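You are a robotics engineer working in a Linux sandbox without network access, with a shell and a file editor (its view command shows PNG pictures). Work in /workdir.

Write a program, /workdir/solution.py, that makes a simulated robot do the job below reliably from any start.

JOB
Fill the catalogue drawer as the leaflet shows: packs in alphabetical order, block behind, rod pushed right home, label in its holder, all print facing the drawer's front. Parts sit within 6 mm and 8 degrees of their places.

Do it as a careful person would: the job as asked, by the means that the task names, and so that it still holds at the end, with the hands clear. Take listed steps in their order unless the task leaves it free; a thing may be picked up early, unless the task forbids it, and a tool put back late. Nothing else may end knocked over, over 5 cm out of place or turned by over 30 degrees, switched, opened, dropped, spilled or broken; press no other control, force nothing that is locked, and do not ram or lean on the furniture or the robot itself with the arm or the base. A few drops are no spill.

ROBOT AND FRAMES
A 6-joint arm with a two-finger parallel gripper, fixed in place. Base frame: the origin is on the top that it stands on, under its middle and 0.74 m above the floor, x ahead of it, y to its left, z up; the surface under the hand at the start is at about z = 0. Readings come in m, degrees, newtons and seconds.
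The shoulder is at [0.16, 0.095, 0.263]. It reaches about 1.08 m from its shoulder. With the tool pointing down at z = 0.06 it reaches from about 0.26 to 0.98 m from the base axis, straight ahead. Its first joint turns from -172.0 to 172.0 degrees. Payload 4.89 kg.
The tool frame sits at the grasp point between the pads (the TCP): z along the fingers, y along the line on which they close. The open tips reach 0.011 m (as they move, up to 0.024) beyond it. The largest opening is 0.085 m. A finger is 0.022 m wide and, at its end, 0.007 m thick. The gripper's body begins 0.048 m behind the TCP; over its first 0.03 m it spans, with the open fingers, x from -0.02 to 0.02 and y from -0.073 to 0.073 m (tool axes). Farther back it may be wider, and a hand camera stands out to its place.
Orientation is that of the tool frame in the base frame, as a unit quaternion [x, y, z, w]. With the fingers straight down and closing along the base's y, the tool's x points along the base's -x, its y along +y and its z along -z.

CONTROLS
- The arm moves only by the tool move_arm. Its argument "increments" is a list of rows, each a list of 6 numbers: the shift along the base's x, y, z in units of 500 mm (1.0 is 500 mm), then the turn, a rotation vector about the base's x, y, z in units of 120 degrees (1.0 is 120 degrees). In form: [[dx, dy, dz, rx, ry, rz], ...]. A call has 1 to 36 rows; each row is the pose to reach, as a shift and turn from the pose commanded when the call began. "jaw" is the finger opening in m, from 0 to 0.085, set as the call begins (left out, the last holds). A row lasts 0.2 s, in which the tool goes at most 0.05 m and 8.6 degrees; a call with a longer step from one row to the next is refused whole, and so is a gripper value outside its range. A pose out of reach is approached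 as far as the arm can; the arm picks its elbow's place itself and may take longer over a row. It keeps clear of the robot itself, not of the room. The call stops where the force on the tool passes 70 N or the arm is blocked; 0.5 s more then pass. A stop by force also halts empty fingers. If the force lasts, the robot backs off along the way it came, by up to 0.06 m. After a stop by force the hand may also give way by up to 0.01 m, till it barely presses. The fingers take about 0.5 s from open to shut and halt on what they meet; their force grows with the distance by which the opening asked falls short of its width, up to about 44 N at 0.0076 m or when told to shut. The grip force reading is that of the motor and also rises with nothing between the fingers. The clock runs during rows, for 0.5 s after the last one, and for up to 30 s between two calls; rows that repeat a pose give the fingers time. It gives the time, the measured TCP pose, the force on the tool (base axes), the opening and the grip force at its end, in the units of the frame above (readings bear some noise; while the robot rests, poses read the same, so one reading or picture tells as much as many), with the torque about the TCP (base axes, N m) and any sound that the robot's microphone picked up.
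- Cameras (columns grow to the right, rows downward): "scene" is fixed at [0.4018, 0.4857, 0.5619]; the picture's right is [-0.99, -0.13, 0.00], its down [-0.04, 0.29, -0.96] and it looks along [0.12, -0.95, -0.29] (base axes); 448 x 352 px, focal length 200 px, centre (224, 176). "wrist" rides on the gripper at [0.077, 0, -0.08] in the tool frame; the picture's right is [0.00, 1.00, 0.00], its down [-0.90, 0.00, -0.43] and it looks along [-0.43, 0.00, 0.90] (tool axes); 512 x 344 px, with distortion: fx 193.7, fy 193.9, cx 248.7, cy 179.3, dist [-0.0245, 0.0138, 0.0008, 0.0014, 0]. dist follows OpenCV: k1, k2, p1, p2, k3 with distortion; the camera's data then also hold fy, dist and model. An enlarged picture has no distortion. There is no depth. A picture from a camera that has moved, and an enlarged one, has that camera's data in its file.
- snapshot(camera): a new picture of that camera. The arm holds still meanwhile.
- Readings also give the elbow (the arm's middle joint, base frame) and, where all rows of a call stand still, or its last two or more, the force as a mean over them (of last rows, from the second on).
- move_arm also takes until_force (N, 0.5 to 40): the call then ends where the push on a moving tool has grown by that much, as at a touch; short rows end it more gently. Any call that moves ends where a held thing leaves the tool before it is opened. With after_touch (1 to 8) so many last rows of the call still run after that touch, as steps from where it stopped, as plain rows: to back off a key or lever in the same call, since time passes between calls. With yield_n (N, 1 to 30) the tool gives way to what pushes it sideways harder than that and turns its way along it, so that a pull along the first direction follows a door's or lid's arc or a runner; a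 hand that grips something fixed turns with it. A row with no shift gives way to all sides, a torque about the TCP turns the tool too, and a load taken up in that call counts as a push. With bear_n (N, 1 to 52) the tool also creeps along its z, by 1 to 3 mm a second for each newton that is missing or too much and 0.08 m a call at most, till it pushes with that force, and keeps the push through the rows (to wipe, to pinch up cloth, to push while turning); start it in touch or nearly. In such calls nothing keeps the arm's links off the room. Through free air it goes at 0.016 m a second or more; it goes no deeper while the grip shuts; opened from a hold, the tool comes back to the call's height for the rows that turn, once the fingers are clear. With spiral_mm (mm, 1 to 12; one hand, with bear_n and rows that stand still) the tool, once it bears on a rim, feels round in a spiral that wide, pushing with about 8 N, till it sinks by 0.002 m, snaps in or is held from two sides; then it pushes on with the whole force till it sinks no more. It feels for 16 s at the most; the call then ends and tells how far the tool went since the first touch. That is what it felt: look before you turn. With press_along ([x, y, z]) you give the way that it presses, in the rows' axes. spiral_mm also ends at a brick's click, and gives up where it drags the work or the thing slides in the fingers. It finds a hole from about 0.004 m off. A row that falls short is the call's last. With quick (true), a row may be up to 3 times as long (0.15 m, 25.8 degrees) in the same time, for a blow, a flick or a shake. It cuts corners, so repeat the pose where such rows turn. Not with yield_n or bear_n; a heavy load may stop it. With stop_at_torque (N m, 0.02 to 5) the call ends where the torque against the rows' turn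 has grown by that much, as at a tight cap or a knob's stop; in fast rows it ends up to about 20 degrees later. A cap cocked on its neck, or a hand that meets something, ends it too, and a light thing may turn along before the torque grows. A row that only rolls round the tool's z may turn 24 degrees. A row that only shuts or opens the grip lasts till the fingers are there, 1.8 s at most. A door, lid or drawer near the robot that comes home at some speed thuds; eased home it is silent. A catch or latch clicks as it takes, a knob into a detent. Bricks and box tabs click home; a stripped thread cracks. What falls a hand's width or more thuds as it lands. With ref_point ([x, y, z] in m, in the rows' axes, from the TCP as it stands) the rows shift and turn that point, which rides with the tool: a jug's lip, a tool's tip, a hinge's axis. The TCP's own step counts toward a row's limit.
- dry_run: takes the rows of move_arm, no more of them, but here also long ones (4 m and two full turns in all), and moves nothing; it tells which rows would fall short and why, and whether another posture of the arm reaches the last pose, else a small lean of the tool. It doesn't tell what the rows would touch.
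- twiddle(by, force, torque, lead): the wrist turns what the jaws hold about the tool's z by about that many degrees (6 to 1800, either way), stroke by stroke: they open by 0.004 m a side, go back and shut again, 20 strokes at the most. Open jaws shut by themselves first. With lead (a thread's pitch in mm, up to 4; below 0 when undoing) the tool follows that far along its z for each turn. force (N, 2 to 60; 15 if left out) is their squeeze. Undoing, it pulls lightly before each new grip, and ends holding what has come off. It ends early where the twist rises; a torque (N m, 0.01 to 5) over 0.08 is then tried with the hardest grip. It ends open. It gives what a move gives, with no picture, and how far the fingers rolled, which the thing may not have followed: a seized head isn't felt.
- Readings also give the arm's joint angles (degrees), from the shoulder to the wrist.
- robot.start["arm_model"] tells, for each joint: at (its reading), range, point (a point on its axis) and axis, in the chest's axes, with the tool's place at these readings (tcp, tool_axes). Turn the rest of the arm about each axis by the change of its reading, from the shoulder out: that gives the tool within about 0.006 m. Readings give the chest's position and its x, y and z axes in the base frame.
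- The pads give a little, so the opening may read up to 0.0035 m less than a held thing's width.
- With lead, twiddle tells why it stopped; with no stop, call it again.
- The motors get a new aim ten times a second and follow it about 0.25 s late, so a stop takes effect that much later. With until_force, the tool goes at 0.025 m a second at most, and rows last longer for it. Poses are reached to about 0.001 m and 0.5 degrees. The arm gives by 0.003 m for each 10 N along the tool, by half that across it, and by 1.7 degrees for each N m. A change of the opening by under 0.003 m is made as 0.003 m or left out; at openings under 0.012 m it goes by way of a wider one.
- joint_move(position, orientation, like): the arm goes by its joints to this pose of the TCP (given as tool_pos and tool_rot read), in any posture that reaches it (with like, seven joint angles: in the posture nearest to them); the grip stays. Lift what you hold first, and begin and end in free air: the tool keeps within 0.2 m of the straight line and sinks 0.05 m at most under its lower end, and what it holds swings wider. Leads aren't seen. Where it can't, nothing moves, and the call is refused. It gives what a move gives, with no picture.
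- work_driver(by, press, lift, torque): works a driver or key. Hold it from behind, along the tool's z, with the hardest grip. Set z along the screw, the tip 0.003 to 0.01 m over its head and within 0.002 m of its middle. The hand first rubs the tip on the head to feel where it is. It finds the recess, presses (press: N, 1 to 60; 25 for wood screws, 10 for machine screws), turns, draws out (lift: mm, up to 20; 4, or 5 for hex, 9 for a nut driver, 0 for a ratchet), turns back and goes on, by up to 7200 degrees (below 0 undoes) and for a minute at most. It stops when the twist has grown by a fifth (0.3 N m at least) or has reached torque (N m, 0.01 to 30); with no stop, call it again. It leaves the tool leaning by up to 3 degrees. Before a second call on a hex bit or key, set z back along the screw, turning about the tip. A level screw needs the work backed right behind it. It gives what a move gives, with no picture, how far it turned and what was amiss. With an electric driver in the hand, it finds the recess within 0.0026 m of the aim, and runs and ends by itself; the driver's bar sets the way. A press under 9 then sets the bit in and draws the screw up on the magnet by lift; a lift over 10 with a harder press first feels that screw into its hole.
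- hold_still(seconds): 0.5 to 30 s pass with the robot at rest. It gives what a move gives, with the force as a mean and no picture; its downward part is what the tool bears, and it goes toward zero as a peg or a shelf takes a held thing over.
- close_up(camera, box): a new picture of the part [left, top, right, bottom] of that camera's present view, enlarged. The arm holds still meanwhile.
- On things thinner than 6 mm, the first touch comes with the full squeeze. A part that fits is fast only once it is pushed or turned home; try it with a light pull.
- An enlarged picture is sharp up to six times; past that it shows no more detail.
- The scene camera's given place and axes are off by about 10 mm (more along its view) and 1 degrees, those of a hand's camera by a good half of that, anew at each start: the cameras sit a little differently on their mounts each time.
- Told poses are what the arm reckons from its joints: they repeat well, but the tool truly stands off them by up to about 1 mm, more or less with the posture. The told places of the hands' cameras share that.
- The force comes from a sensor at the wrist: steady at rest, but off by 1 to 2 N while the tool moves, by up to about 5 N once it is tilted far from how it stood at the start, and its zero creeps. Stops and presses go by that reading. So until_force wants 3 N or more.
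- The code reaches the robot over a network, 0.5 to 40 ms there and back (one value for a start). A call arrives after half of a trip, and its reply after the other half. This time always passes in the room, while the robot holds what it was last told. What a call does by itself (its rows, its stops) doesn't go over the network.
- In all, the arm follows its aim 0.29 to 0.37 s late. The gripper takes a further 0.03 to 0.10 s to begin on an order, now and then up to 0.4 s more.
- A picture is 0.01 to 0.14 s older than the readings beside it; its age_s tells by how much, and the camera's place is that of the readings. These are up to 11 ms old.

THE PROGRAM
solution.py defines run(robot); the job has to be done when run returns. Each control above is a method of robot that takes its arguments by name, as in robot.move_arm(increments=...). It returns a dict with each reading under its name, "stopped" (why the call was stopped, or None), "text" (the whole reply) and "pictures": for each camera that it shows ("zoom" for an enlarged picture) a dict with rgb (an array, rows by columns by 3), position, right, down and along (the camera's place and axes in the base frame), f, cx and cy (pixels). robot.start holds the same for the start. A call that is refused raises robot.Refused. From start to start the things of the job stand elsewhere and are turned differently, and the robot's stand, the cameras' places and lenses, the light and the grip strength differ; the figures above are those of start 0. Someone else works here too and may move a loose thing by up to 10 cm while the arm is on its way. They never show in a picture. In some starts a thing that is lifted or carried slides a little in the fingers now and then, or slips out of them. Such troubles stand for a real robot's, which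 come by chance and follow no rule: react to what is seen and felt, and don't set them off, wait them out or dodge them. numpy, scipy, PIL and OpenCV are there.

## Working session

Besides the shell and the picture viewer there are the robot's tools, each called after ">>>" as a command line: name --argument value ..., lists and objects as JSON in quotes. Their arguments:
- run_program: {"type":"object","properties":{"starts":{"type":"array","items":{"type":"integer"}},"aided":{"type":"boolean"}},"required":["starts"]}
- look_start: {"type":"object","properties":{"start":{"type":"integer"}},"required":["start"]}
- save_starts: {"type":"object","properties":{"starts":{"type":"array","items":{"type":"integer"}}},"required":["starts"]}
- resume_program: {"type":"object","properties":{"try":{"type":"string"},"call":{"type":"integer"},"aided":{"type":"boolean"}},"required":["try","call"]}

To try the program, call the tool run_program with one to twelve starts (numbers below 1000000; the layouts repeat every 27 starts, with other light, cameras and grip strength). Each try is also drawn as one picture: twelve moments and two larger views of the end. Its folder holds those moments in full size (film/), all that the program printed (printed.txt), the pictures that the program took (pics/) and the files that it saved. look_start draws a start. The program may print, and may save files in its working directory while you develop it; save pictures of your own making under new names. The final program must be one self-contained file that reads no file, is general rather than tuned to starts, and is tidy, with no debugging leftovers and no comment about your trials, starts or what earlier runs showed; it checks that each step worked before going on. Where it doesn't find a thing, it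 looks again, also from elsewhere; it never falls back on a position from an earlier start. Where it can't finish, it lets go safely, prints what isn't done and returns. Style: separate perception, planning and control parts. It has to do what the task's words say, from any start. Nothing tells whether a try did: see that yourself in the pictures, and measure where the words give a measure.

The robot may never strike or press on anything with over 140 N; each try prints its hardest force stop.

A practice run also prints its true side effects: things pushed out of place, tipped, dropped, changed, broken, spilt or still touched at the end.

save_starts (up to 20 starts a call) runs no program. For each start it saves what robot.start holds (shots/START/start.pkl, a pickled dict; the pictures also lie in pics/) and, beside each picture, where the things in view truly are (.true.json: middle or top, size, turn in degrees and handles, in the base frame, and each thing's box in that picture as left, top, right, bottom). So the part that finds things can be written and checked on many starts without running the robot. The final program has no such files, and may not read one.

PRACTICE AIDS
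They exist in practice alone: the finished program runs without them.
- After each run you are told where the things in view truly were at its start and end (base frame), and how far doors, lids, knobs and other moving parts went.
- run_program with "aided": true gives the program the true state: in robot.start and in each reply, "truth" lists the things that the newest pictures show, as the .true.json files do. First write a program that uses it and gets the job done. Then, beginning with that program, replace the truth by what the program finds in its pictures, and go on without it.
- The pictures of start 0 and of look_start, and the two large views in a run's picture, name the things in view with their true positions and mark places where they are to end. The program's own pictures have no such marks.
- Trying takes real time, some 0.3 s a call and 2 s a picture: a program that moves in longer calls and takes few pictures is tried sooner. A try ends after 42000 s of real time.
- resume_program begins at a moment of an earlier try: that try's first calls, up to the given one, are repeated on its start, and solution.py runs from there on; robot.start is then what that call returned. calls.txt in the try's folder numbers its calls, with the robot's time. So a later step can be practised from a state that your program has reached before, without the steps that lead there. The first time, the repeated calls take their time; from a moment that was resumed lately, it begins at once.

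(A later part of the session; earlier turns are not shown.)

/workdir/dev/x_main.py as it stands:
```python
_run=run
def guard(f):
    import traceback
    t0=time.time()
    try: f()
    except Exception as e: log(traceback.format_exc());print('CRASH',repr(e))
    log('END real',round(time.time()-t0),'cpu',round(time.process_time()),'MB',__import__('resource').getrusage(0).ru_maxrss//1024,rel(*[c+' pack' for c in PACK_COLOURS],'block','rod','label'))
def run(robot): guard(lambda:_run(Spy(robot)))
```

```bash
cd /workdir && sed -n 205,436p src/e_control.py
```

```text
        """Brings the camera to a place from which it sees this point of the thing."""
        self.arm.spread()
        target = np.maximum(target, (-np.inf, -np.inf, 0.025))
        screens = [solid for solid in self.world.solids(self.arm.held, *self.world.with_(thing))
                   if not hidden(target[None], target + MM * UP, [solid])[0]]
        views = self.planner.views(self.arm.room(), self.arm.aim, self.lens.mount, target, screens, **wishes)
        self.arm.go(*itertools.islice(views, 8))

    def face(self, thing, pose, focus=None, **wishes):
        """A close-up of the thing, thought to have this pose, from a place chosen for it."""
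        if thing.shape.is_sheet:
            wishes = {"wanted": UP - 0.55 * pose[:3, 1] * (1, 1, 0), "distance": 0.25}
        self.look(thing, apply(pose, thing.shape.middle if focus is None else focus), **wishes)
        return self.shoot(apply(pose, thing.shape.corners))

    def surround(self, thing, place):
        """Close-ups from three sides of a place where the thing may lie."""
        shots = []
        for heading in (60, 180, 300):
            self.look(thing, place, wanted=(turn("z", heading) @ turn("y", 28))[:3, 2])
            shots.append(self.shoot(place + max(thing.shape.radius + 0.02, 0.07) * np.vstack([np.eye(3), -np.eye(3)])))
        return shots

    def sweep(self, offset=0):
        """Wide pictures of the whole table."""
        headings = np.arange(-78, 79 - offset, 26) + offset
        self.wide = []
        for heading in headings[::-1] if self.arm.pose[1, 3] > 0 else headings:
            with contextlib.suppress(Setback):
                self.arm.go(*self.planner.lookouts(heading))
            self.wide.append(self.shoot())

    def survey(self):
        """Finds the larger things, and roughly the camera's place on the hand."""
        world = self.world
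        larger = (world.drawer, world.leaflet, *world.packs, world.block)
        for thing in larger:
            thing.pose = None
        self.sweep()
        self.lens.learn_table(self.wide)
        calibrate_on_fingers(HandShot(self.wide))
        for thing in larger:
            thing.pose = next(iter(find(self.wide, thing, world, thing.stances)), None)
            if world.drawer.pose is None:
                raise Setback("the drawer is not to be found")
        self.locate(world.drawer)

    def calibrate(self):
        """Finds the camera's true place on the hand from four views of the drawer."""
        drawer = self.world.drawer
        heading = bearing(-self.arm.pose[:3, 0])
        shots = [self.face(drawer, drawer.pose, heading=heading + spin, distance=distance)
                 for spin, distance in ((0, 0.21), (100, 0.4), (180, 0.21), (280, 0.4))]
        fingers = self.shoot(apply(self.arm.pose, [(0, y, z) for y in (-0.062, 0.062) for z in (-0.02, 0.012)]))
        pose = calibrate_on_thing(HandShot([fingers]), shots, drawer.shape, drawer.pose, self.world.solids(drawer))
        if pose is None:
            raise Setback("the drawer did not stay in its place while it was looked at", drawer)
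        drawer.pose = pose

    def take_stock(self):
        """Looks closely at each loose thing; the small ones are found only now."""
        for thing in self.world.loose:
            if not self.is_there(thing):
                thing.pose = None
                self.seek(thing, thing.stances)
        for thing in self.world.loose:
            if thing.pose is None:
                self.hunt(thing)
        self.world.mark_table()

    def adopt(self, thing, shots, poses, enough, tolerance=0):
        """Takes the best of these poses for the thing's own, if the shots bear it out."""
        shape, solids = self.world.figure(thing)
        turns = [(np.eye(4), 0), *((half, NEAR_TIE) for half in thing.lookalikes)]
        fits = [(consensus(shots, shape, pose @ half, solids, tolerance) - doubt, pose @ half)
                for pose in poses for half, doubt in turns if self.world.is_plausible(thing, pose @ half)]
        score, pose = max(fits, key=lambda fit: fit[0], default=(0, None))
        DEV['fits'] = fits  #DEV
        if score <= enough or is_mistaken(shots, thing, pose, solids):
            return False
        self.world.put(thing, pose)
        return True

    def accept(self, thing, shot, found, enough, tolerance=0):
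        """The same for what a search of one shot has found."""
        shape, solids = self.world.figure(thing)
        found = sorted(found, key=lambda entry: not self.world.is_plausible(thing, entry[1]))
        poses = [refine([shot], shape, pose, pivot, [0.003, 0.003, 0.0008 * shape.radius, 0.0005, 0.0005, 0.03], solids)
                 for _, pose, pivot in found[:3]]
        return self.adopt(thing, [shot], poses, enough, tolerance)

    def track(self, thing, shot=None):
        """Looks from here whether the thing is still about where it was; if so, updates its pose."""
        shot = shot or self.shoot(apply(thing.pose, thing.shape.corners))
        shape, solids = self.world.figure(thing)
        found = search([shot], shape, [(thing.pose, level_pivot(shape, thing.pose))], on_table(0.014, 8), solids)
        return self.accept(thing, shot, found, thing.enough - 0.1, 0.3 * MM * shape.is_sheet)

    def confirm(self, thing, shot=None):
        if not self.track(thing, shot):
            raise Setback(f"the {thing.name} is not where it was", thing)

    def is_there(self, thing):
        """Goes to see whether the thing is about where it is thought to be."""
        with contextlib.suppress(Setback):
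            return thing.pose is not None and self.track(thing, self.face(thing, thing.pose))
        return False

    def seek(self, thing, stances):
        """Looks closely at each place where the wide pictures may show the thing.

        A standing sheet is looked at from both sides, as one may be in deep shade.
        """
        world = self.world
        shape, solids = world.figure(thing)
        likely = find(self.wide, thing, world, stances)[:4]
        if thing.holder and thing.holder.pose is not None:
            likely.insert(0, thing.holder.pose @ thing.stances[0])
        if shape.is_sheet:
            likely = [pose @ turn("z", side) for pose in likely for side in (0, 180) if not side or abs(pose[2, 1]) < 0.5]
        for pose in likely:
            with contextlib.suppress(Setback):
                shot, place = self.face(thing, pose), apply(pose, thing.shape.middle)
                found = search_round([shot], shape, place, stances, solids)
                if self.accept(thing, shot, found, thing.enough - 0.03) and self.verify(thing):
                    return True
        return False

    def verify(self, thing):
        """One view does not tell whether a loose thing lies level, nor its edges from a neighbour's; more views do."""
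        doubtful = thing.slants or thing in self.world.loose and self.world.crowding(thing, thing.pose) > 0.3
        return not doubtful or thing.is_in_holder or self.study(thing, thing.middle)

    def study(self, thing, place, caution=0.1):
        """Sees from three sides whether the thing rests as it was thought to, or else lies askew near this place."""
        shots, (shape, solids), thought = self.surround(thing, place), self.world.figure(thing), thing.pose
        enough = thing.enough + 0.1
        if thought is not None and self.adopt(thing, shots, fit_freely(shots, shape, [thought], solids), enough, MM):
            low, high = (np.sort(apply(pose, shape.points)[:, 2]) for pose in (thought, thing.pose))
            if (high - low).max() < 2.5 * MM and apart(thought, thing.pose)[1] < 90:
                thing.pose = thought
            return True
        thing.pose = None
        place = colour_centre(shots, thing, self.world, place)
        log('askew at', place * 1000)  #DEV
        return self.adopt(thing, shots, search_askew(shots, shape, place, thing.slants, solids), enough + caution, MM)

    def hunt(self, thing):
        """Looks for a thing that is gone: nearby, then all over the table. Returns whether it was found."""
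        if len(thing.missed_at) > 40:
            return False
        world, missed_at = self.world, []
        unlike = [other for other in world.things if other is not world.leaflet and thing.marks[0] not in other.marks]
        if thing.lost_at is not None:
            self.look(thing, thing.lost_at, distance=0.35)
        self.wide = [self.shoot()]
        for offset, count, caution in ((None, 2, 0.1), (13, 3, 0.1), (0, 3, 0)):
            if offset is not None:
                self.sweep(offset)
            if self.seek(thing, thing.stances + thing.fallen):
                return True
            for place in colour_peaks(self.wide, thing, world, 0.05, world.solids(*unlike), count * bool(thing.slants)):
                with contextlib.suppress(Setback):
                    if self.study(thing, place, caution):
                        return True
                missed_at.append(place)
        thing.missed_at += missed_at
        return False

    def locate(self, thing):
        """Finds the thing anew, and those that have moved with it or that it has struck."""
        if thing.pose is not None:
            thing.lost_at = thing.middle * (1, 1, 0)
            if self.is_there(thing) and self.verify(thing):
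                return
        if thing is not self.world.drawer:
            thing.pose = None
        gone = [thing]
        for other in self.world.loose_near(thing.lost_at) if thing.lost_at is not None else ():
            if not self.is_there(other):
                other.lose()
                gone.insert(0 if other is thing.holder else len(gone), other)
        if thing not in [other for other in gone if self.hunt(other)]:
            raise Setback(f"the {thing.name} is not to be found", thing)

    def check_hand(self):
        """Measures how the held thing sits between the pads. Returns whether it was recognised there."""
        arm, thing = self.arm, self.arm.held
        points = apply(arm.as_taken, thing.shape.points)
        parts, slips, least = [points[:, 0] > -0.02], PART_SLIPS, 0
        if thing is self.world.rod:
            parts, slips, least = [side * thing.shape.points[:, 0] > 0.075 for side in (1, -1)], ROD_SLIPS, 3.5 * MM
        shots = [self.shoot(apply(arm.pose, points[part])) for part in parts]
        in_hand, score = fit_in_hand(shots, thing.shape, arm.as_taken, slips)
        DEV['hand'] = score, shots, in_hand  #DEV
        if score < 0.21:
            return False
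        arm.in_hand = in_hand if np.abs(apply(in_hand, thing.shape.points) - points).max() > least else arm.as_taken
        thing.pose = arm.pose @ arm.in_hand
        return True

    def check_print(self):
        """Sets the label's pose so that its printed side is where it is seen, or else underneath."""
        label = self.world.label
        for side in (label.pose, label.pose @ turn("z", 180)):
            shot = self.face(label, side)
            self.track(label, shot)
            poses = [label.pose @ half for half in (np.eye(4), *half_turns(LABEL_HEIGHT))]
            for pose in poses:
                if stripe_shows(shot, pose):
                    label.pose = pose
                    return
        label.pose = max(poses, key=lambda pose: pose[2, 1])
        if label.pose[2, 1] < 0.2:
            raise Setback("the label's print is not to be seen", label)

    def view_drawer(self, focus, wanted=UP):
        """Looks at this point of the drawer from the wanted side, both in the drawer's frame."""
        drawer = self.world.drawer
        self.confirm(drawer, self.face(drawer, drawer.pose, focus, wanted=drawer.pose[:3, :3] @ wanted))

    def measure(self, thing, place, spans, pivot=np.eye(4)):
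        """From here: how the thing stands against its place in the drawer, or None if it is not near there."""
        expected, solids = self.world.drawer.pose @ place, self.world.solids(thing)
        shot = self.shoot(apply(expected, thing.shape.corners))
        pose = search([shot], thing.shape, [(expected, pivot)], spans, solids, steps=8)[0][1]
        pose = refine([shot], thing.shape, pose, pivot, np.array(spans) / 3 + 1e-4, solids)
        log('measure', thing.name, round(likeness([shot], thing.shape, pose, solids), 2), tw(inverse(expected) @ pose), rel(thing.name)); draw(shot, [(thing.shape, pose)], 'in', solids)  #DEV
        if likeness([shot], thing.shape, pose, solids) < 0.2:
            return None
        thing.pose = pose
        return inverse(expected) @ pose
```

```bash
cd /workdir && sed -n 1,395p src/c_vision.py
```

```text
# ============================================================================
# Perception
# ============================================================================

# Mean and spread of log brightness, log red/green and log blue/green, against the table's.
MATERIALS = {
    "table": ((-0.10, 0.00, 0.00), (0.30, 0.025, 0.04)),
    "grey": ((-0.40, -0.12, 0.22), (0.70, 0.035, 0.05)),
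    "red": ((-0.55, 0.62, 0.06), (0.35, 0.14, 0.06)),
    "yellow": ((-0.15, 0.05, -0.68), (0.40, 0.04, 0.17)),
    "green": ((-0.35, -0.55, -0.23), (0.25, 0.12, 0.06)),
    "blue": ((-0.85, -0.37, 0.54), (0.40, 0.10, 0.11)),
    "purple": ((-0.38, 0.23, 0.66), (0.35, 0.07, 0.14)),
    "cards": ((0.27, -0.07, 0.06), (0.22, 0.02, 0.03)),
    "paper": ((0.28, -0.09, 0.13), (0.22, 0.025, 0.04)),
    "walnut": ((-0.95, 0.16, 0.03), (0.30, 0.08, 0.06)),
    "brass": ((-0.65, 0.18, -0.60), (0.55, 0.10, 0.25)),
    "front": ((-0.45, 0.25, -0.27), (0.22, 0.04, 0.07)),
    "oak": ((-0.12, 0.09, -0.10), (0.28, 0.03, 0.04)),
    "brown": ((-0.87, 0.18, -0.12), (0.33, 0.045, 0.075)),
}
MATERIAL_INDEX = {name: index for index, name in enumerate([*MATERIALS, "no brass", "pale", "off-white", "stray"])}
DIRECTIONS = 12
NEAR_TIE = 0.015  # a difference in likeness that tells nothing

# Ways to slip between the pads: the spans of a twist with z downward, search steps, and a bonus for the likely ones.
PART_SLIPS = (((0.003, 0.001, 0.0012, 0, 0.015, 0.008), 4, 0.06), ((0.002, 0.001, 0.009, 0, 0.012, 0.008), 8, 0.05),
              ((0.002, 0.001, 0.0045, 0.15, 0, 0), 6, 0), ((0.012, 0.001, 0.009, 0, 0.25, 0.008), 12, 0))
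ROD_SLIPS = (((0.0015, 0.001, 0.0012, 0, 0.015, 0.008), 4, 0.14), ((0.0015, 0.001, 0.003, 0, 0.15, 0.008), 12, 0.07),
             ((0.012, 0.001, 0.001, 0, 0.15, 0.008), 12, 0))


def hidden(points, eye, solids):
    """Which of the points lie behind one of the boxes, seen from the eye."""
    covered = np.zeros(len(points), bool)
    for pose, boxes in solids:
        back = inverse(pose)
        origin = apply(back, eye)
        rate = 1 / (apply(back, points) - origin + 1e-12)[:, None, :]
        near, far = (boxes[:, 0] + 1e-4 - origin) * rate, (boxes[:, 1] - 1e-4 - origin) * rate
        enter, leave = np.minimum(near, far).max(2), np.maximum(near, far).min(2)
        covered |= (np.maximum(enter, 0) < np.minimum(leave, 1)).any(1)
    return covered


class Lens:
    """The hand camera: its place on the tool, the true offset from that place, its colour cast."""

    def __init__(self, picture, tool):
        self.f, self.centre = picture["f"], np.array([picture["cx"], picture["cy"]])
        self.size = np.array(picture["rgb"].shape[1::-1])
        self.mounts = [inverse(tool) @ self.told_pose(picture)]
        self.offset = np.eye(4)
        self.table_tone = np.zeros(3)

    @staticmethod
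    def told_pose(picture):
        axes = np.array([picture["right"], picture["down"], picture["along"]]).T
        return frame(Rotation.from_matrix(axes).as_matrix(), picture["position"])

    @property
    def mount(self):
        return from_twist(np.mean([to_twist(mount) for mount in self.mounts[-12:]], axis=0)) @ self.offset

    def window(self, tool, points, border=0.012):
        """The part of the camera's view that holds these points, as a box for a close-up."""
        local = apply(inverse(tool @ self.mount), points)
        depth = np.maximum(local[:, 2:], 0.02)
        pixels = local[:, :2] / depth * self.f + self.centre
        low = np.clip((pixels - border * self.f / depth).min(0), 0, self.size)
        high = np.clip((pixels + border * self.f / depth).max(0), 0, self.size)
        half = self.size / 2 * np.clip(((high - low) / self.size).max(), 0.25, 1)
        middle = np.clip((low + high) / 2, half, self.size - half)
        return [int(round(value)) for value in np.r_[middle - half, middle + half]]

    def learn_table(self, shots):
        """The table is the commonest warm colour in view."""
        tones = np.vstack([shot.tone[::4, ::4].reshape(-1, 3) for shot in shots])
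        tones = tones[tones[:, 0] > np.percentile(tones[:, 0], 35)]
        warmth = tones[:, 1] - tones[:, 2]
        self.table_tone = np.median(tones[warmth > np.mean(np.percentile(warmth, [4, 90]))], axis=0)


class Shot:
    """One picture of the hand camera, free of distortion, with the hand's state at that time."""

    def __init__(self, picture, lens, tool, gap):
        self.lens, self.told, self.tool = lens, lens.told_pose(picture), tool
        self.hand = hand_shape(gap)
        self.f, self.centre = picture["f"], np.array([picture["cx"], picture["cy"]]) - 0.5
        rgb = np.asarray(picture["rgb"], np.float32)
        self.size = np.array(rgb.shape[1::-1])
        if picture.get("dist") is not None:
            given = np.array([[self.f, 0, self.centre[0]], [0, picture["fy"], self.centre[1]], [0, 0, 1]])
            square = given.copy()
            square[1, 1] = self.f
            maps = cv2.initUndistortRectifyMap(given, np.array(picture["dist"], float), None, square,
                                               tuple(self.size.tolist()), cv2.CV_32FC1)
            rgb = cv2.remap(rgb, *maps, cv2.INTER_CUBIC, borderMode=cv2.BORDER_REPLICATE).clip(0)
        self.rgb = cv2.GaussianBlur(rgb, (0, 0), 0.6)
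        self.tone = self.tone_of(self.rgb)
        self._distances = self._beliefs = None

    @staticmethod
    def tone_of(rgb):
        red, green, blue = np.moveaxis(np.log(rgb + 8), -1, 0)
        return np.stack([(red + green + blue) / 3, red - green, blue - green], axis=-1)

    @property
    def eye(self):
        return self.told @ self.lens.offset

    def project(self, points):
        local = apply(inverse(self.eye), points)
        return local[..., :2] / np.maximum(local[..., 2:], 1e-3) * self.f + self.centre

    def shows(self, points, solids=()):
        pixels = self.project(points)
        inside = np.all((pixels > 3) & (pixels < self.size - 4), axis=1)
        inside[inside] = ~hidden(points[inside], self.eye[:3, 3], [*solids, (self.tool, self.hand.solids)])
        return inside

    def mask(self, solids):
        """1 where the picture shows neither the hand nor one of the boxes."""
        free = np.ones(self.size[::-1], np.float32)
        for pose, boxes in [*solids, (self.tool, self.hand.solids)]:
            for box in boxes:
                corners = apply(pose, list(itertools.product(*box.T)))
                corners[:, 2] = corners[:, 2].clip(0)
                if apply(inverse(self.eye), corners)[:, 2].min() > 0.01:
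                    cv2.fillConvexPoly(free, cv2.convexHull(np.int32(self.project(corners).round())), 0)
        return cv2.erode(free, np.ones((3, 3)))

    @property
    def distances(self):
        """For each edge direction, how many pixels away the nearest such edge is."""
        if self._distances is None:
            tone = cv2.GaussianBlur(self.tone, (0, 0), 0.7) * np.float32([1, 1.6, 1.3])
            across, down = cv2.Scharr(tone, -1, 1, 0) / 32, cv2.Scharr(tone, -1, 0, 1) / 32
            xx, yy, xy = (across ** 2).sum(2), (down ** 2).sum(2), (across * down).sum(2)
            angle = 0.5 * np.arctan2(cv2.blur(2 * xy, (3, 3)), cv2.blur(xx - yy, (3, 3)))
            strength = np.sqrt(xx + yy)
            grain = cv2.medianBlur(np.clip(strength * 4000, 0, 255).astype(np.uint8), 31) / 4000
            strength = np.minimum(1000 * strength / np.clip(2 * grain, 0.012, 0.035), 30000)
            edges = cv2.Canny((strength * np.cos(angle)).astype(np.int16), (strength * np.sin(angle)).astype(np.int16),
                              1000, 1900, L2gradient=True) > 0
            turns = np.arange(DIRECTIONS) * np.pi / DIRECTIONS
            self._distances = np.array([
                cv2.distanceTransform(np.uint8(~(edges & (np.abs(np.sin(angle - a)) < 0.3))), cv2.DIST_L2, 3).clip(0, 1000)
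                for a in turns], np.float16)
        return self._distances

    @property
    def beliefs(self):
        """For each material, how well each pixel's colour agrees with it, from 0 to 1."""
        if self._beliefs is None:
            tone = self.tone - self.lens.table_tone.astype(np.float32)
            odds = np.array([(1 + (((tone - np.float32(mean)) / np.float32(spread)) ** 2).sum(2) / 6) ** -4.5
                             / np.float32(np.prod(spread)) for mean, spread in MATERIALS.values()])
            beliefs = np.sqrt(odds / odds.max(0))
            brass, cards, paper = (beliefs[MATERIAL_INDEX[name]] for name in ("brass", "cards", "paper"))
            pale, off_white = np.maximum(cards, paper), np.maximum(0.75 * cards, paper)
            self._beliefs = np.array([*beliefs, 1 - brass, pale, off_white, self.strays()], np.float16)
        return self._beliefs

    def strays(self):
        """How much each pixel stands out from bare table round it, from 0 to 1."""
        ground = self.tone_of(np.float32(cv2.medianBlur(np.uint8(self.rgb.clip(0, 255)), 21)))
        contrast = np.linalg.norm((self.tone - ground) / (0.25, 0.06, 0.08), axis=2)
        is_table = np.linalg.norm((ground - self.lens.table_tone)[..., 1:] / (0.06, 0.09), axis=2) < 1
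        return (contrast - 0.6).clip(0, 1) * is_table


class HandShot(Shot):
    """The mean of shots from several places, in which the hand alone stays sharp."""

    def __init__(self, shots):
        vars(self).update(vars(shots[0]), _distances=None, _beliefs=None)
        self.rgb = np.mean([shot.rgb for shot in shots], axis=0)
        self.tone = self.tone_of(self.rgb)
        self.pads, self.hand = self.hand, Shape(1)  # here the hand is the subject, and hides nothing


class Aspect:
    """What one shot can show of a shape near a given pose."""

    def __init__(self, shot, shape, pose, solids, most=None):
        self.shot = shot
        eye = apply(inverse(pose), shot.eye[:3, 3])
        outward = unit(np.cross(shape.tangents, shape.points - eye))
        points = shape.points + outward * shape.radii[:, None]
        solids = [*solids, (pose, shape.solids)]
        chosen = np.arange(len(points))[::1 + len(points) // (3 * most) if most else 1]
        self.least = 0.12 * len(chosen)  # a shape that is all but hidden must not score on a few points
        chosen = chosen[shot.shows(apply(pose, points[chosen]), solids)]
        self.points, self.tangents, self.glossy = points[chosen], shape.tangents[chosen], shape.glossy[chosen]
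        self.weights = np.linalg.norm(np.cross(self.tangents, unit(self.points - eye)), axis=1)
        seen = shot.shows(apply(pose, shape.spots), solids)
        if shape.is_sheet and abs(unit(eye - shape.middle)[1]) < 0.15:
            seen &= shape.spots[:, 1] == 0
        self.spots = shape.spots[seen]
        self.materials = np.array([MATERIAL_INDEX[name] for name in shape.materials], int)[seen]
        self.scale = shot.f / np.linalg.norm(eye - shape.middle)

    def _pixels(self, views, points):
        local = views[:, :3, :3] @ points.T + views[:, :3, 3:]
        return local[:, :2] / np.maximum(local[:, 2:], 1e-3) * self.shot.f + self.shot.centre[:, None]

    def _cells(self, pixels):
        cells = np.clip(pixels + 0.5, 0, self.shot.size[:, None] - 1).astype(int)
        return cells[:, 1], cells[:, 0]

    def tally(self, poses, tolerance):
        """For each pose: the sums of agreement with the picture's edges and with its colours."""
        views = inverse(self.shot.eye) @ poses
        pixels = self._pixels(views, self.points)
        run = self._pixels(views, self.points + MM * self.tangents) - pixels
        direction = np.rint(np.arctan2(run[:, 0], -run[:, 1]) / np.pi * DIRECTIONS).astype(int) % DIRECTIONS
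        distance = self.shot.distances[(direction, *self._cells(pixels))].astype(float)
        edges = np.maximum(0, 1 - distance / (2 + tolerance * self.scale)) @ self.weights
        colours = self.shot.beliefs[(self.materials, *self._cells(self._pixels(views, self.spots)))].sum(1, float)
        return np.array([edges, colours])

    def measure(self, pose, reach):
        """For each outline point: the way in pixels to the nearest edge, its weight, its rate per twist."""
        view = inverse(self.shot.eye) @ pose
        local = apply(view, self.points)
        pixels = self._pixels(view[None], self.points)[0].T
        along = unit(self._pixels(view[None], self.points + 0.1 * MM * self.tangents)[0].T - pixels)
        normal = along[:, ::-1] * (1, -1)
        steps = np.arange(-np.ceil(reach) - 1.5, np.ceil(reach) + 1.6, 0.5)
        grid = (pixels[:, None, None] + normal[:, None, None] * steps[:, None, None]
                + along[:, None, None] * np.linspace(-2.4, 2.4, 5)[:, None]).reshape(len(pixels), -1, 2)
        strip = cv2.remap(self.shot.rgb, grid.astype(np.float32), None, cv2.INTER_CUBIC, borderMode=cv2.BORDER_REPLICATE)
        strip = strip.reshape(len(pixels), len(steps), -1, 3).mean(2).clip(0)
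        plain = np.linalg.norm(strip[:, 2:] - strip[:, :-2], axis=2) / (strip.mean((1, 2))[:, None] + 40)
        tone = Shot.tone_of(strip)
        tinted = np.linalg.norm((tone[:, 2:] - tone[:, :-2])[..., 1:], axis=2)
        slope = np.where(self.glossy[:, None], tinted, plain)
        before, here, after = slope[:, :-2], slope[:, 1:-1], slope[:, 2:]
        offsets = steps[2:-2] + np.clip(0.25 * (after - before) / (2 * here - before - after + 1e-9), -0.25, 0.25)
        firmness = here ** 2 / (here ** 2 + 0.04 ** 2 + (0.25 * slope.max(1, keepdims=True)) ** 2)
        merit = ((here >= before) & (here > after)) * firmness * np.exp(-1.5 * (offsets / reach) ** 2)
        rows, best = np.arange(len(pixels)), merit.argmax(1)
        pull = np.c_[normal, -(normal * local[:, :2]).sum(1) / local[:, 2]] * (self.shot.f / local[:, 2:])
        pull = pull @ view[:3, :3]
        return offsets[rows, best], merit[rows, best] * self.weights, np.c_[pull, np.cross(self.points, pull)]


def agreement(aspects, poses, tolerance):
    """From 0 to 1, how well the shape at each pose explains the shots."""
    edges, colours = sum(aspect.tally(poses, tolerance) for aspect in aspects)
    edges = edges / (np.sum([(aspect.weights.sum(), aspect.least) for aspect in aspects], axis=0).max() + 4)
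    spots = sum(len(aspect.spots) for aspect in aspects)
    return edges * (0.25 + 0.75 * (colours + 0.5) / (spots + 1))


def likeness(shots, shape, pose, solids=(), tolerance=0):
    return agreement([Aspect(shot, shape, pose, solids) for shot in shots], pose[None], tolerance)[0]


def consensus(shots, *fit):
    """The likeness, as far as most of the shots bear it out."""
    return min(likeness(shots, *fit), np.median([likeness([shot], *fit) for shot in shots]) + 0.1)


def is_mistaken(shots, thing, pose, solids):
    """Whether one of the thing's rivals explains the shots better at this pose."""
    scores = [max(likeness(shots, other.shape, pose @ half, solids, MM) for half in (np.eye(4), *other.lookalikes))
              for other in (thing, *thing.rivals)]
    return max(scores) > scores[0] + NEAR_TIE


def search(shots, shape, seeds, spans, solids=(), keep=3, steps=5, finest=0):
    """Coarse-to-fine search near each (pose, pivot) seed.

    spans tell how far the pose may be off, as a twist about the pivot, a frame on the shape.
    Returns the best (agreement, pose, pivot) of the most promising seeds, best first.
    """
    spans = np.array(spans, float)
    lever = np.r_[1, 1, 1, [shape.radius] * 3]
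    first = max((spans * lever).max() / steps, 0.4 * MM)
    counts = np.ceil(spans * lever / first - 1e-9).astype(int)
    grid = np.array(list(itertools.product(*[range(-n, n + 1) for n in counts]))) * spans / np.maximum(counts, 1)
    around = np.array(list(itertools.product(*[(-1, 0, 1) if n else (0,) for n in counts]))) / lever

    def rank(aspects, pose, pivot, twists, tolerance):
        moves = np.tile(np.eye(4), (len(twists), 1, 1))
        moves[:, :3, :3], moves[:, :3, 3] = Rotation.from_rotvec(twists[:, 3:]).as_matrix(), twists[:, :3]
        poses = pose @ pivot @ moves @ inverse(pivot)
        scores = np.concatenate([agreement(aspects, poses[at:at + 400], tolerance) for at in range(0, len(poses), 400)])
        order = np.argsort(-scores)[:3 * steps]
        return scores[order[0]], poses[order[0]], twists[order]

    def aspects_at(pose, most):
        return [Aspect(shot, shape, pose, solids, most) for shot in shots]

    rough = [(*rank(aspects_at(pose, 70), pose, pivot, grid, first), pose, pivot) for pose, pivot in seeds]
    found = []
    for _, best, twists, pose, pivot in sorted(rough, key=lambda entry: -entry[0])[:keep]:
        aspects, step = aspects_at(best, 200), first
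        while step > max(finest, 0.8 / max(aspect.scale for aspect in aspects)):
            step /= 2
            twists = np.unique((twists[:, None] + around * step).reshape(-1, 6).round(7), axis=0)
            _, best, twists = rank(aspects, pose, pivot, twists, step)
        found.append((likeness(shots, shape, best, solids), best, pivot))
    return sorted(found, key=lambda entry: -entry[0])


def evidence(shot, shape, pose, solids, reach):
    """Normal equations for a twist of the pose that lays the outline on the shot's edges."""
    aspect = Aspect(shot, shape, pose, solids)
    if not len(aspect.points):
        return np.zeros((6, 6)), np.zeros(6)
    offsets, weights, rates = aspect.measure(pose, reach)
    weighted = rates.T * weights / 0.6 ** 2
    return weighted @ rates, weighted @ offsets


def refine(shots, shape, pose, pivot, spreads, solids=()):
    """The pose to a fraction of a pixel; spreads bound each part of a twist about the pivot."""
    carry = adjoint(pivot) * np.array(spreads)
    total = np.zeros(6)
    for reach in (3.0, 2.5, 2.0, 1.5, 1.5, 1.2, 1.2):
        parts = [evidence(shot, shape, pose, solids, reach) for shot in shots]
        matrix, vector = sum(part[0] for part in parts), sum(part[1] for part in parts)
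        step = np.linalg.solve(carry.T @ matrix @ carry + np.eye(6), carry.T @ vector - total)
        total += step
        pose = pose @ pivot @ from_twist(step * spreads) @ inverse(pivot)
    return pose


def fit_in_hand(shots, shape, in_hand, slips):
    """How the shape sits in the tool frame after the slip that explains the shots best, and how well it does."""
    tool, fits = shots[0].tool, []
    pivot = inverse(in_hand) @ shift(z=0.018) @ turn("y", bearing(-tool[2, [2, 0]]))
    for spans, steps, favour in slips:
        pose = search(shots, shape, [(tool @ in_hand, pivot)], spans, steps=steps)[0][1]
        pose = refine(shots, shape, pose, pivot, [0.002, 0.0005, 0.001, 0.005, 0.01, 0.005])
        fits.append((inverse(tool) @ pose, likeness(shots, shape, pose), favour))
    return max(fits, key=lambda fit: fit[1] + fit[2])[:2]


def on_table(way, angle):
    return np.array([way, way, 0, 0, 0, np.radians(angle)])


def calibrate_on_fingers(shot):
    """Shifts the camera on its mount till the pads are seen where they are."""
    seen = search([shot], shot.pads, [(shot.tool, np.eye(4))], [0.022, 0.016, 0.028, 0, 0, 0], steps=12)[0][1]
    seen = refine([shot], shot.pads, seen, np.eye(4), [0.01] * 3 + [0.005] * 3)
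    shot.lens.offset = inverse(shot.told) @ shot.tool @ inverse(seen) @ shot.eye


def calibrate_on_thing(fingers, shots, shape, pose, solids):
    """Sets the camera's offset so that a thing is seen at one place on the table from all sides.

    Returns that pose, or None if the shots do not agree on one.
    """
    lens, links, pivot = fingers.lens, [], frame(position=shape.middle)

    def link(shot, figure, seen, screens, play):
        middle = frame(position=figure.middle)
        seen = refine([shot], figure, seen, middle, [0.004] * 3 + [0.015] * 3, screens)
        weight = evidence(shot, figure, seen, screens, 1.2)[0]
        slack = adjoint(middle) * np.repeat(play, 3)
        links.append((shot, inverse(shot.eye) @ seen, np.linalg.solve(np.eye(6) + weight @ slack @ slack.T, weight)))
        return likeness([shot], figure, seen, screens)

    link(fingers, fingers.pads, fingers.tool, (), (0.2 * MM, 0.01))
    for shot in shots:
        seen = search([shot], shape, [(pose, pivot)], [0.012, 0.012, 0.004, 0, 0, 0.04], solids)[0][1]
        if link(shot, shape, seen, solids, (0.4 * MM, 0.002)) < 0.25:
            return None
    spreads = np.array([0.01] * 3 + [0.012] * 3 + [0.1, 0.1, 0.0005, 0.001, 0.001, 1])
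    offset, total = lens.offset, np.r_[to_twist(lens.offset), np.zeros(6)]
    for softness in (1e6, 1e3, 100, 30, 30, 30):
        matrix, vector = np.diag(spreads ** -2), -total / spreads ** 2
        for shot, view, weight in links:
            rate = np.c_[-adjoint(inverse(view)), np.eye(6) * (shot is not fingers)]
            error = to_twist(inverse(shot.tool if shot is fingers else pose) @ shot.told @ offset @ view)
            weight = weight / (1 + error @ weight @ error / softness)
            matrix, vector = matrix + rate.T @ weight @ rate, vector + rate.T @ weight @ error
        step = np.linalg.solve(matrix, vector)
        offset, pose, total = offset @ from_twist(step[:6]), pose @ from_twist(step[6:]), total + step
    misses = [apply(shot.told @ offset @ view - pose, shape.middle)[:2] for shot, view, _ in links[1:]]
    log('calibration', tw(offset), np.linalg.norm(misses, axis=1) * 1000)  #DEV
    if np.linalg.norm(misses, axis=1).max() > 2.5 * MM:
        return None
    lens.offset = offset
    return pose
```

```bash
cd /workdir && ls runs/109_start513/pics | grep png | tail -110 | tr '\n' ' '; echo; cat dev/mont.py; ls dev; sed -n 380,420p runs/109_start513/calls.txt | tr '\n' ';'
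```

```text
162_zoom.png 172_zoom.png 175_zoom.png 179_zoom.png 182_zoom.png 185_zoom.png 188_zoom.png 199_zoom.png 200_zoom.png 211_zoom.png 212_zoom.png 216_zoom.png 226_zoom.png 227_zoom.png 238_zoom.png 239_zoom.png 242_zoom.png 253_zoom.png 254_zoom.png 265_zoom.png 266_zoom.png 269_zoom.png 280_zoom.png 281_zoom.png 292_zoom.png 293_zoom.png 296_zoom.png 307_zoom.png 308_zoom.png 316_zoom.png 317_zoom.png 322_zoom.png 332_zoom.png 336_zoom.png 337_zoom.png 357_zoom.png 358_zoom.png 381_zoom.png 382_zoom.png 394_zoom.png 395_zoom.png 398_zoom.png 399_zoom.png 400_zoom.png 414_zoom.png 425_zoom.png 426_zoom.png 429_zoom.png 430_zoom.png 431_zoom.png 434_zoom.png 437_zoom.png 438_zoom.png 439_zoom.png 442_zoom.png 445_zoom.png 446_zoom.png 447_zoom.png 450_zoom.png 453_zoom.png 454_zoom.png 455_zoom.png 458_zoom.png 461_zoom.png 462_zoom.png 463_zoom.png 467_zoom.png 470_zoom.png 471_zoom.png 472_zoom.png 475_zoom.png 478_zoom.png 479_zoom.png 480_zoom.png 483_zoom.png 486_zoom.png 487_zoom.png 488_zoom.png 491_zoom.png 494_zoom.png 495_zoom.png 496_zoom.png 499_zoom.png 502_zoom.png 503_zoom.png 504_zoom.png 507_zoom.png 510_zoom.png 511_zoom.png 512_zoom.png 515_zoom.png 518_zoom.png 519_zoom.png 520_zoom.png 523_zoom.png 526_zoom.png 527_zoom.png 528_zoom.png 531_zoom.png 534_zoom.png 535_zoom.png 536_zoom.png 539_zoom.png 543_zoom.png 544_zoom.png 545_zoom.png 548_zoom.png 551_zoom.png 552_zoom.png 553_zoom.png 
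import sys,numpy as np
from PIL import Image
# mont.py out cols rot scale files...
out,cols,rot,sc=sys.argv[1],int(sys.argv[2]),int(sys.argv[3]),float(sys.argv[4]); F=sys.argv[5:]
from PIL import ImageDraw
I=[Image.open(f).convert('RGB').rotate(rot,expand=True) for f in F]
I=[i.resize((int(i.width*sc),int(i.height*sc)),Image.LANCZOS) for i in I]
w=max(i.width for i in I);h=max(i.height for i in I)
M=Image.new('RGB',(w*cols,h*((len(I)+cols-1)//cols)))
for k,i in enumerate(I):
    ImageDraw.Draw(i).text((2,2),F[k].split('/')[-1][:-4],fill=(255,0,255))
    M.paste(i,(k%cols*w,k//cols*h))
M.save(out)
base0.py
build.sh
collect.py
db.sh
ed.py
ends.py
fing.py
from.sh
fuzz.py
fz_draw.py
hist.py
hooks.py
judge.py
l.sh
lab.sh
layouts.pkl
layouts.py
lib.py
measure.py
mklayouts.py
mont.py
moved.py
o.sh
off.pkl
ortho0.py
rb.sh
showdata.py
slips.py
src_v2
src_v3
src_v4
src_v5
src_v6
src_v7
src_v8
stat3.py
t_askew.py
t_cal.py
t_col.py
t_find.py
t_fing.py
t_fing2.py
t_hand.py
t_hand2.py
t_hand3.py
t_lab.py
t_lab2.py
t_median.py
t_paper.py
t_paper2.py
t_plan.py
t_pole.py
t_rod.py
t_route.py
t_self.py
t_stock.py
t_stock2.py
t_stray.py
t_survey.py
t_v.py
tri.py
x_chaos.py
x_drawer.py
x_main.py
x_resume.py
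380 674.7 s move_arm;381 674.9 s dry_run;382 677.0 s move_arm;383 677.0 s close_up;384 677.2 s close_up;385 677.6 s dry_run;386 679.9 s move_arm;387 679.9 s close_up;388 680.2 s close_up;389 680.5 s close_up;390 680.9 s dry_run;391 682.1 s move_arm;392 682.2 s close_up;393 682.6 s dry_run;394 683.9 s move_arm;395 683.9 s close_up;396 684.2 s close_up;397 684.4 s close_up;398 684.8 s dry_run;399 686.1 s move_arm;400 686.1 s close_up;401 686.5 s dry_run;402 687.8 s move_arm;403 687.8 s close_up;404 688.1 s close_up;405 688.4 s close_up;406 688.8 s dry_run;407 690.1 s move_arm;408 690.1 s close_up;409 690.6 s dry_run;410 691.9 s move_arm;411 691.9 s close_up;412 692.2 s close_up;413 692.4 s close_up;414 692.8 s dry_run;415 694.1 s move_arm;416 694.1 s close_up;417 694.5 s dry_run;418 695.8 s move_arm;419 695.8 s close_up;420 696.1 s close_up;
```

```bash
cd /workdir && P=runs/109_start513/pics; python dev/mont.py /tmp/m.png 3 0 0.85 $P/{398,399,400,429,430,431,437,438,439,551,552,553}_zoom.png; cat dev/lib.py | head -70; cat dev/x_resume.py; cat dev/rb.sh; cat dev/db.sh
```

```text
import pickle,glob,re,time,os,json
def source(parts):
    return ''.join(open(f).read() for f in sorted(glob.glob('/workdir/src/[%s]_*.py'%parts)))
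src=source(os.environ.get('PARTS','abcd'))
if '#MAT#' in src: src=src.replace('#MAT#','\n'.join(f'"{m}":((0,0,0),(1,1,1)),' for m in 'table red yellow green blue purple cards paper walnut brass front oak brown kraft'.split()))
exec(src)
np.set_printoptions(precision=2,suppress=True,linewidth=200)
NAMES={'drawer':'oak catalogue drawer','block':'follower block','rod':'brass card rod','rod rest':'rod rest','label':'drawer label','label stand':'slotted label stand','leaflet':'catalogue leaflet',**{f'{c} pack':f'{c} card pack' for c in PACK_COLOURS}}
def true_pose(th,TR):
    t=TR.get(NAMES.get(th.name))
    if t is None: return None
    P=shift(*t['centre'][:2])@turn('z',t['yaw'])
    if th.name=='drawer': return P@shift(y=-.0777)
    if th.name=='leaflet': P=P@shift(y=-.096)
    if th.name=='rod': return P@turn('z',90)@th.stances[t['centre'][2]<.01]
    return P@th.stances[0]
def load(run):
    d=pickle.load(open(run+'/data.pkl','rb'));TR={}
    for x in d:
        for t in x['truth']: TR[t['name']]=t
    lens=Lens(d[1]['pic'],d[1]['tool']);S=[]
    for x in d[1:]:
        s=Shot(x['pic'],lens,x['tool'],x['gap']);s.tag=x['tag'];S.append(s);lens.mounts.append(inverse(s.tool)@s.told)
    lens.learn_table([s for s in S if s.tag=='sweep'])
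    return lens,S,TR
def tw(P): x=to_twist(P);return np.r_[x[:3]*1000,np.degrees(x[3:])]
def draw(shot,items,solids=(),k=1):
    im=cv2.resize(np.clip(shot.rgb,0,255).astype('u1'),None,fx=k,fy=k,interpolation=cv2.INTER_CUBIC)
    for shape,pose in items:
        if pose is None: continue
        a=Aspect(shot,shape,pose,solids)
        for u in (shot.project(apply(pose,a.points))+.5)*k-.5: cv2.circle(im,tuple(np.round(u*16).astype(int)),8,(0,255,0),-1,cv2.LINE_AA,4)
    return im
def save(T,cols,name='/workdir/pics/m.png'):
    h=max(t.shape[0] for t in T);w=max(t.shape[1] for t in T)
    T=[np.pad(t,((0,h-t.shape[0]),(0,w-t.shape[1]),(0,0))) for t in T];T+=[T[0]*0]*(-len(T)%cols)
    cv2.imwrite(name,np.vstack([np.hstack(T[i:i+cols]) for i in range(0,len(T),cols)])[...,::-1])
RUNS=['/workdir/runs/007_start0']+[os.path.dirname(f) for f in sorted(glob.glob('/workdir/runs/009*/data.pkl'))]
def layout(k):
    TR={}
    for f in glob.glob(f'/workdir/shots/{k}/pics/*.true.json'):
        j=json.load(open(f))
        for t in (j if isinstance(j,list) else j['things']): TR[t['name']]=t
    return TR
def shot_of(f,late=None):
    d=pickle.load(open(f,'rb'));lens=Lens(pickle.load(open(sorted(glob.glob(os.path.dirname(f)+'/s*.pkl'))[0],'rb'))['pic'],d['tool'])
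    e=pickle.load(open(late or sorted(glob.glob(os.path.dirname(f)+'/s*.pkl'))[-1],'rb'));lens.offset=e['offset'];lens.table_tone=e['tone']
    W=World()
    for t in W.things: t.pose=d['poses'].get(t.name)
    s=Shot(d['pic'],lens,d['tool'],d['gap']);s.d=d
    return s,W
def state(run,n,filed=0):
    s,W=shot_of(f'/workdir/runs/{run}/s{n:03d}.pkl');k=int(run.split('start')[1])%27
    W.filed=[*W.packs,W.block,W.rod,W.label][:filed];W.table=ConvexHull([np.array(t['centre'][:2]) for t in layout(k).values()]+[np.zeros(2)]).equations
    return s,W,Planner(W,Kinematics(pickle.load(open(f'/workdir/shots/{k}/start.pkl','rb'))))
def resumed(robot,run,pk,filed):
    import glob
    robot=Spy(robot);k=int(run.split('start')[1])
    d=pickle.load(open(f'/workdir/runs/{run}/s{pk:03d}.pkl','rb'))
    first=next(x for x in (pickle.load(open(f,'rb')) for f in sorted(glob.glob(f'/workdir/runs/*_start{k}/s00[2-9].pkl'))) if x['pic'].get('dist') is not None)
    robot.start={**pickle.load(open(f'/workdir/shots/{k%27}/start.pkl','rb')),**robot.start,'pictures':{'wrist':first['pic']}}
    J=Job(robot);J.scout.lens.mounts=[inverse(first['tool'])@Lens.told_pose(first['pic'])];J.scout.lens.offset=d['offset'];J.scout.lens.table_tone=d['tone'];W=J.world
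    for t in W.things: t.pose=d['poses'][t.name]
    W.filed=[*W.packs,W.block,W.rod,W.label][:filed]
    e=next(x for x in (pickle.load(open(f,'rb')) for f in sorted(glob.glob(f'/workdir/runs/*_start{k}/s03*.pkl'))[::-1]))
    W.table=ConvexHull([apply(e['poses'][t.name],t.shape.middle)[:2] for t in W.things if e['poses'][t.name] is not None]).equations
    return J
def carry_on(J,n,m=99):
    all_=J.steps();J.steps=lambda:all_[n:m];_p=J.persist
    J.persist=lambda st,*nd:None if nd and nd[0] in J.world.row and nd[0] in J.world.filed else _p(st,*nd)
    guard(J.run)
def afresh(robot,k,filed):
    """resume without pickles: poses from the truth"""
    robot=Spy(robot)
    robot.start={**pickle.load(open(f'/workdir/shots/{k%27}/start.pkl','rb')),**robot.start,'pictures':robot.snapshot(camera='wrist')['pictures']}
    J=Job(robot);W=J.world;S=J.scout
    J.arm.move([shift(z=max(0.25-J.arm.aim[2,3],0.001))@J.arm.aim],0.08);J.arm.set_jaw(OPEN)
    S.sweep();S.lens.learn_table(S.wide);calibrate_on_fingers(HandShot(S.wide))
    T=DEV['truth']
    for t in W.things:
        e=T.get(NAMES.get(t.name))
        if e and t is not W.leaflet and e['tilt']<3:
            st=t.stances[0];t.pose=shift(*e['centre'][:2])@turn('z',e['yaw']+90*(t is W.rod))@shift(*-apply(st,t.shape.middle)[:2])@st
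    W.leaflet.pose=find(S.wide,W.leaflet,W,W.leaflet.stances)[0]
    W.filed=[*W.packs,W.block,W.rod,W.label][:filed]
    for t in W.filed[:6]: t.pose=shift(z=FLOOR)@t.pose
    S.calibrate();W.mark_table()
    return J
#!/bin/bash
/workdir/dev/build.sh dev/hooks.py dev/x_main.py dev/x_resume.py "$@" /tmp/x.py
#!/bin/bash
cd /workdir; dev/build.sh dev/hooks.py dev/x_main.py "$@"; sed -i 's/range(15, -1, -1)/range(11, -1, -1)/' solution.py
```

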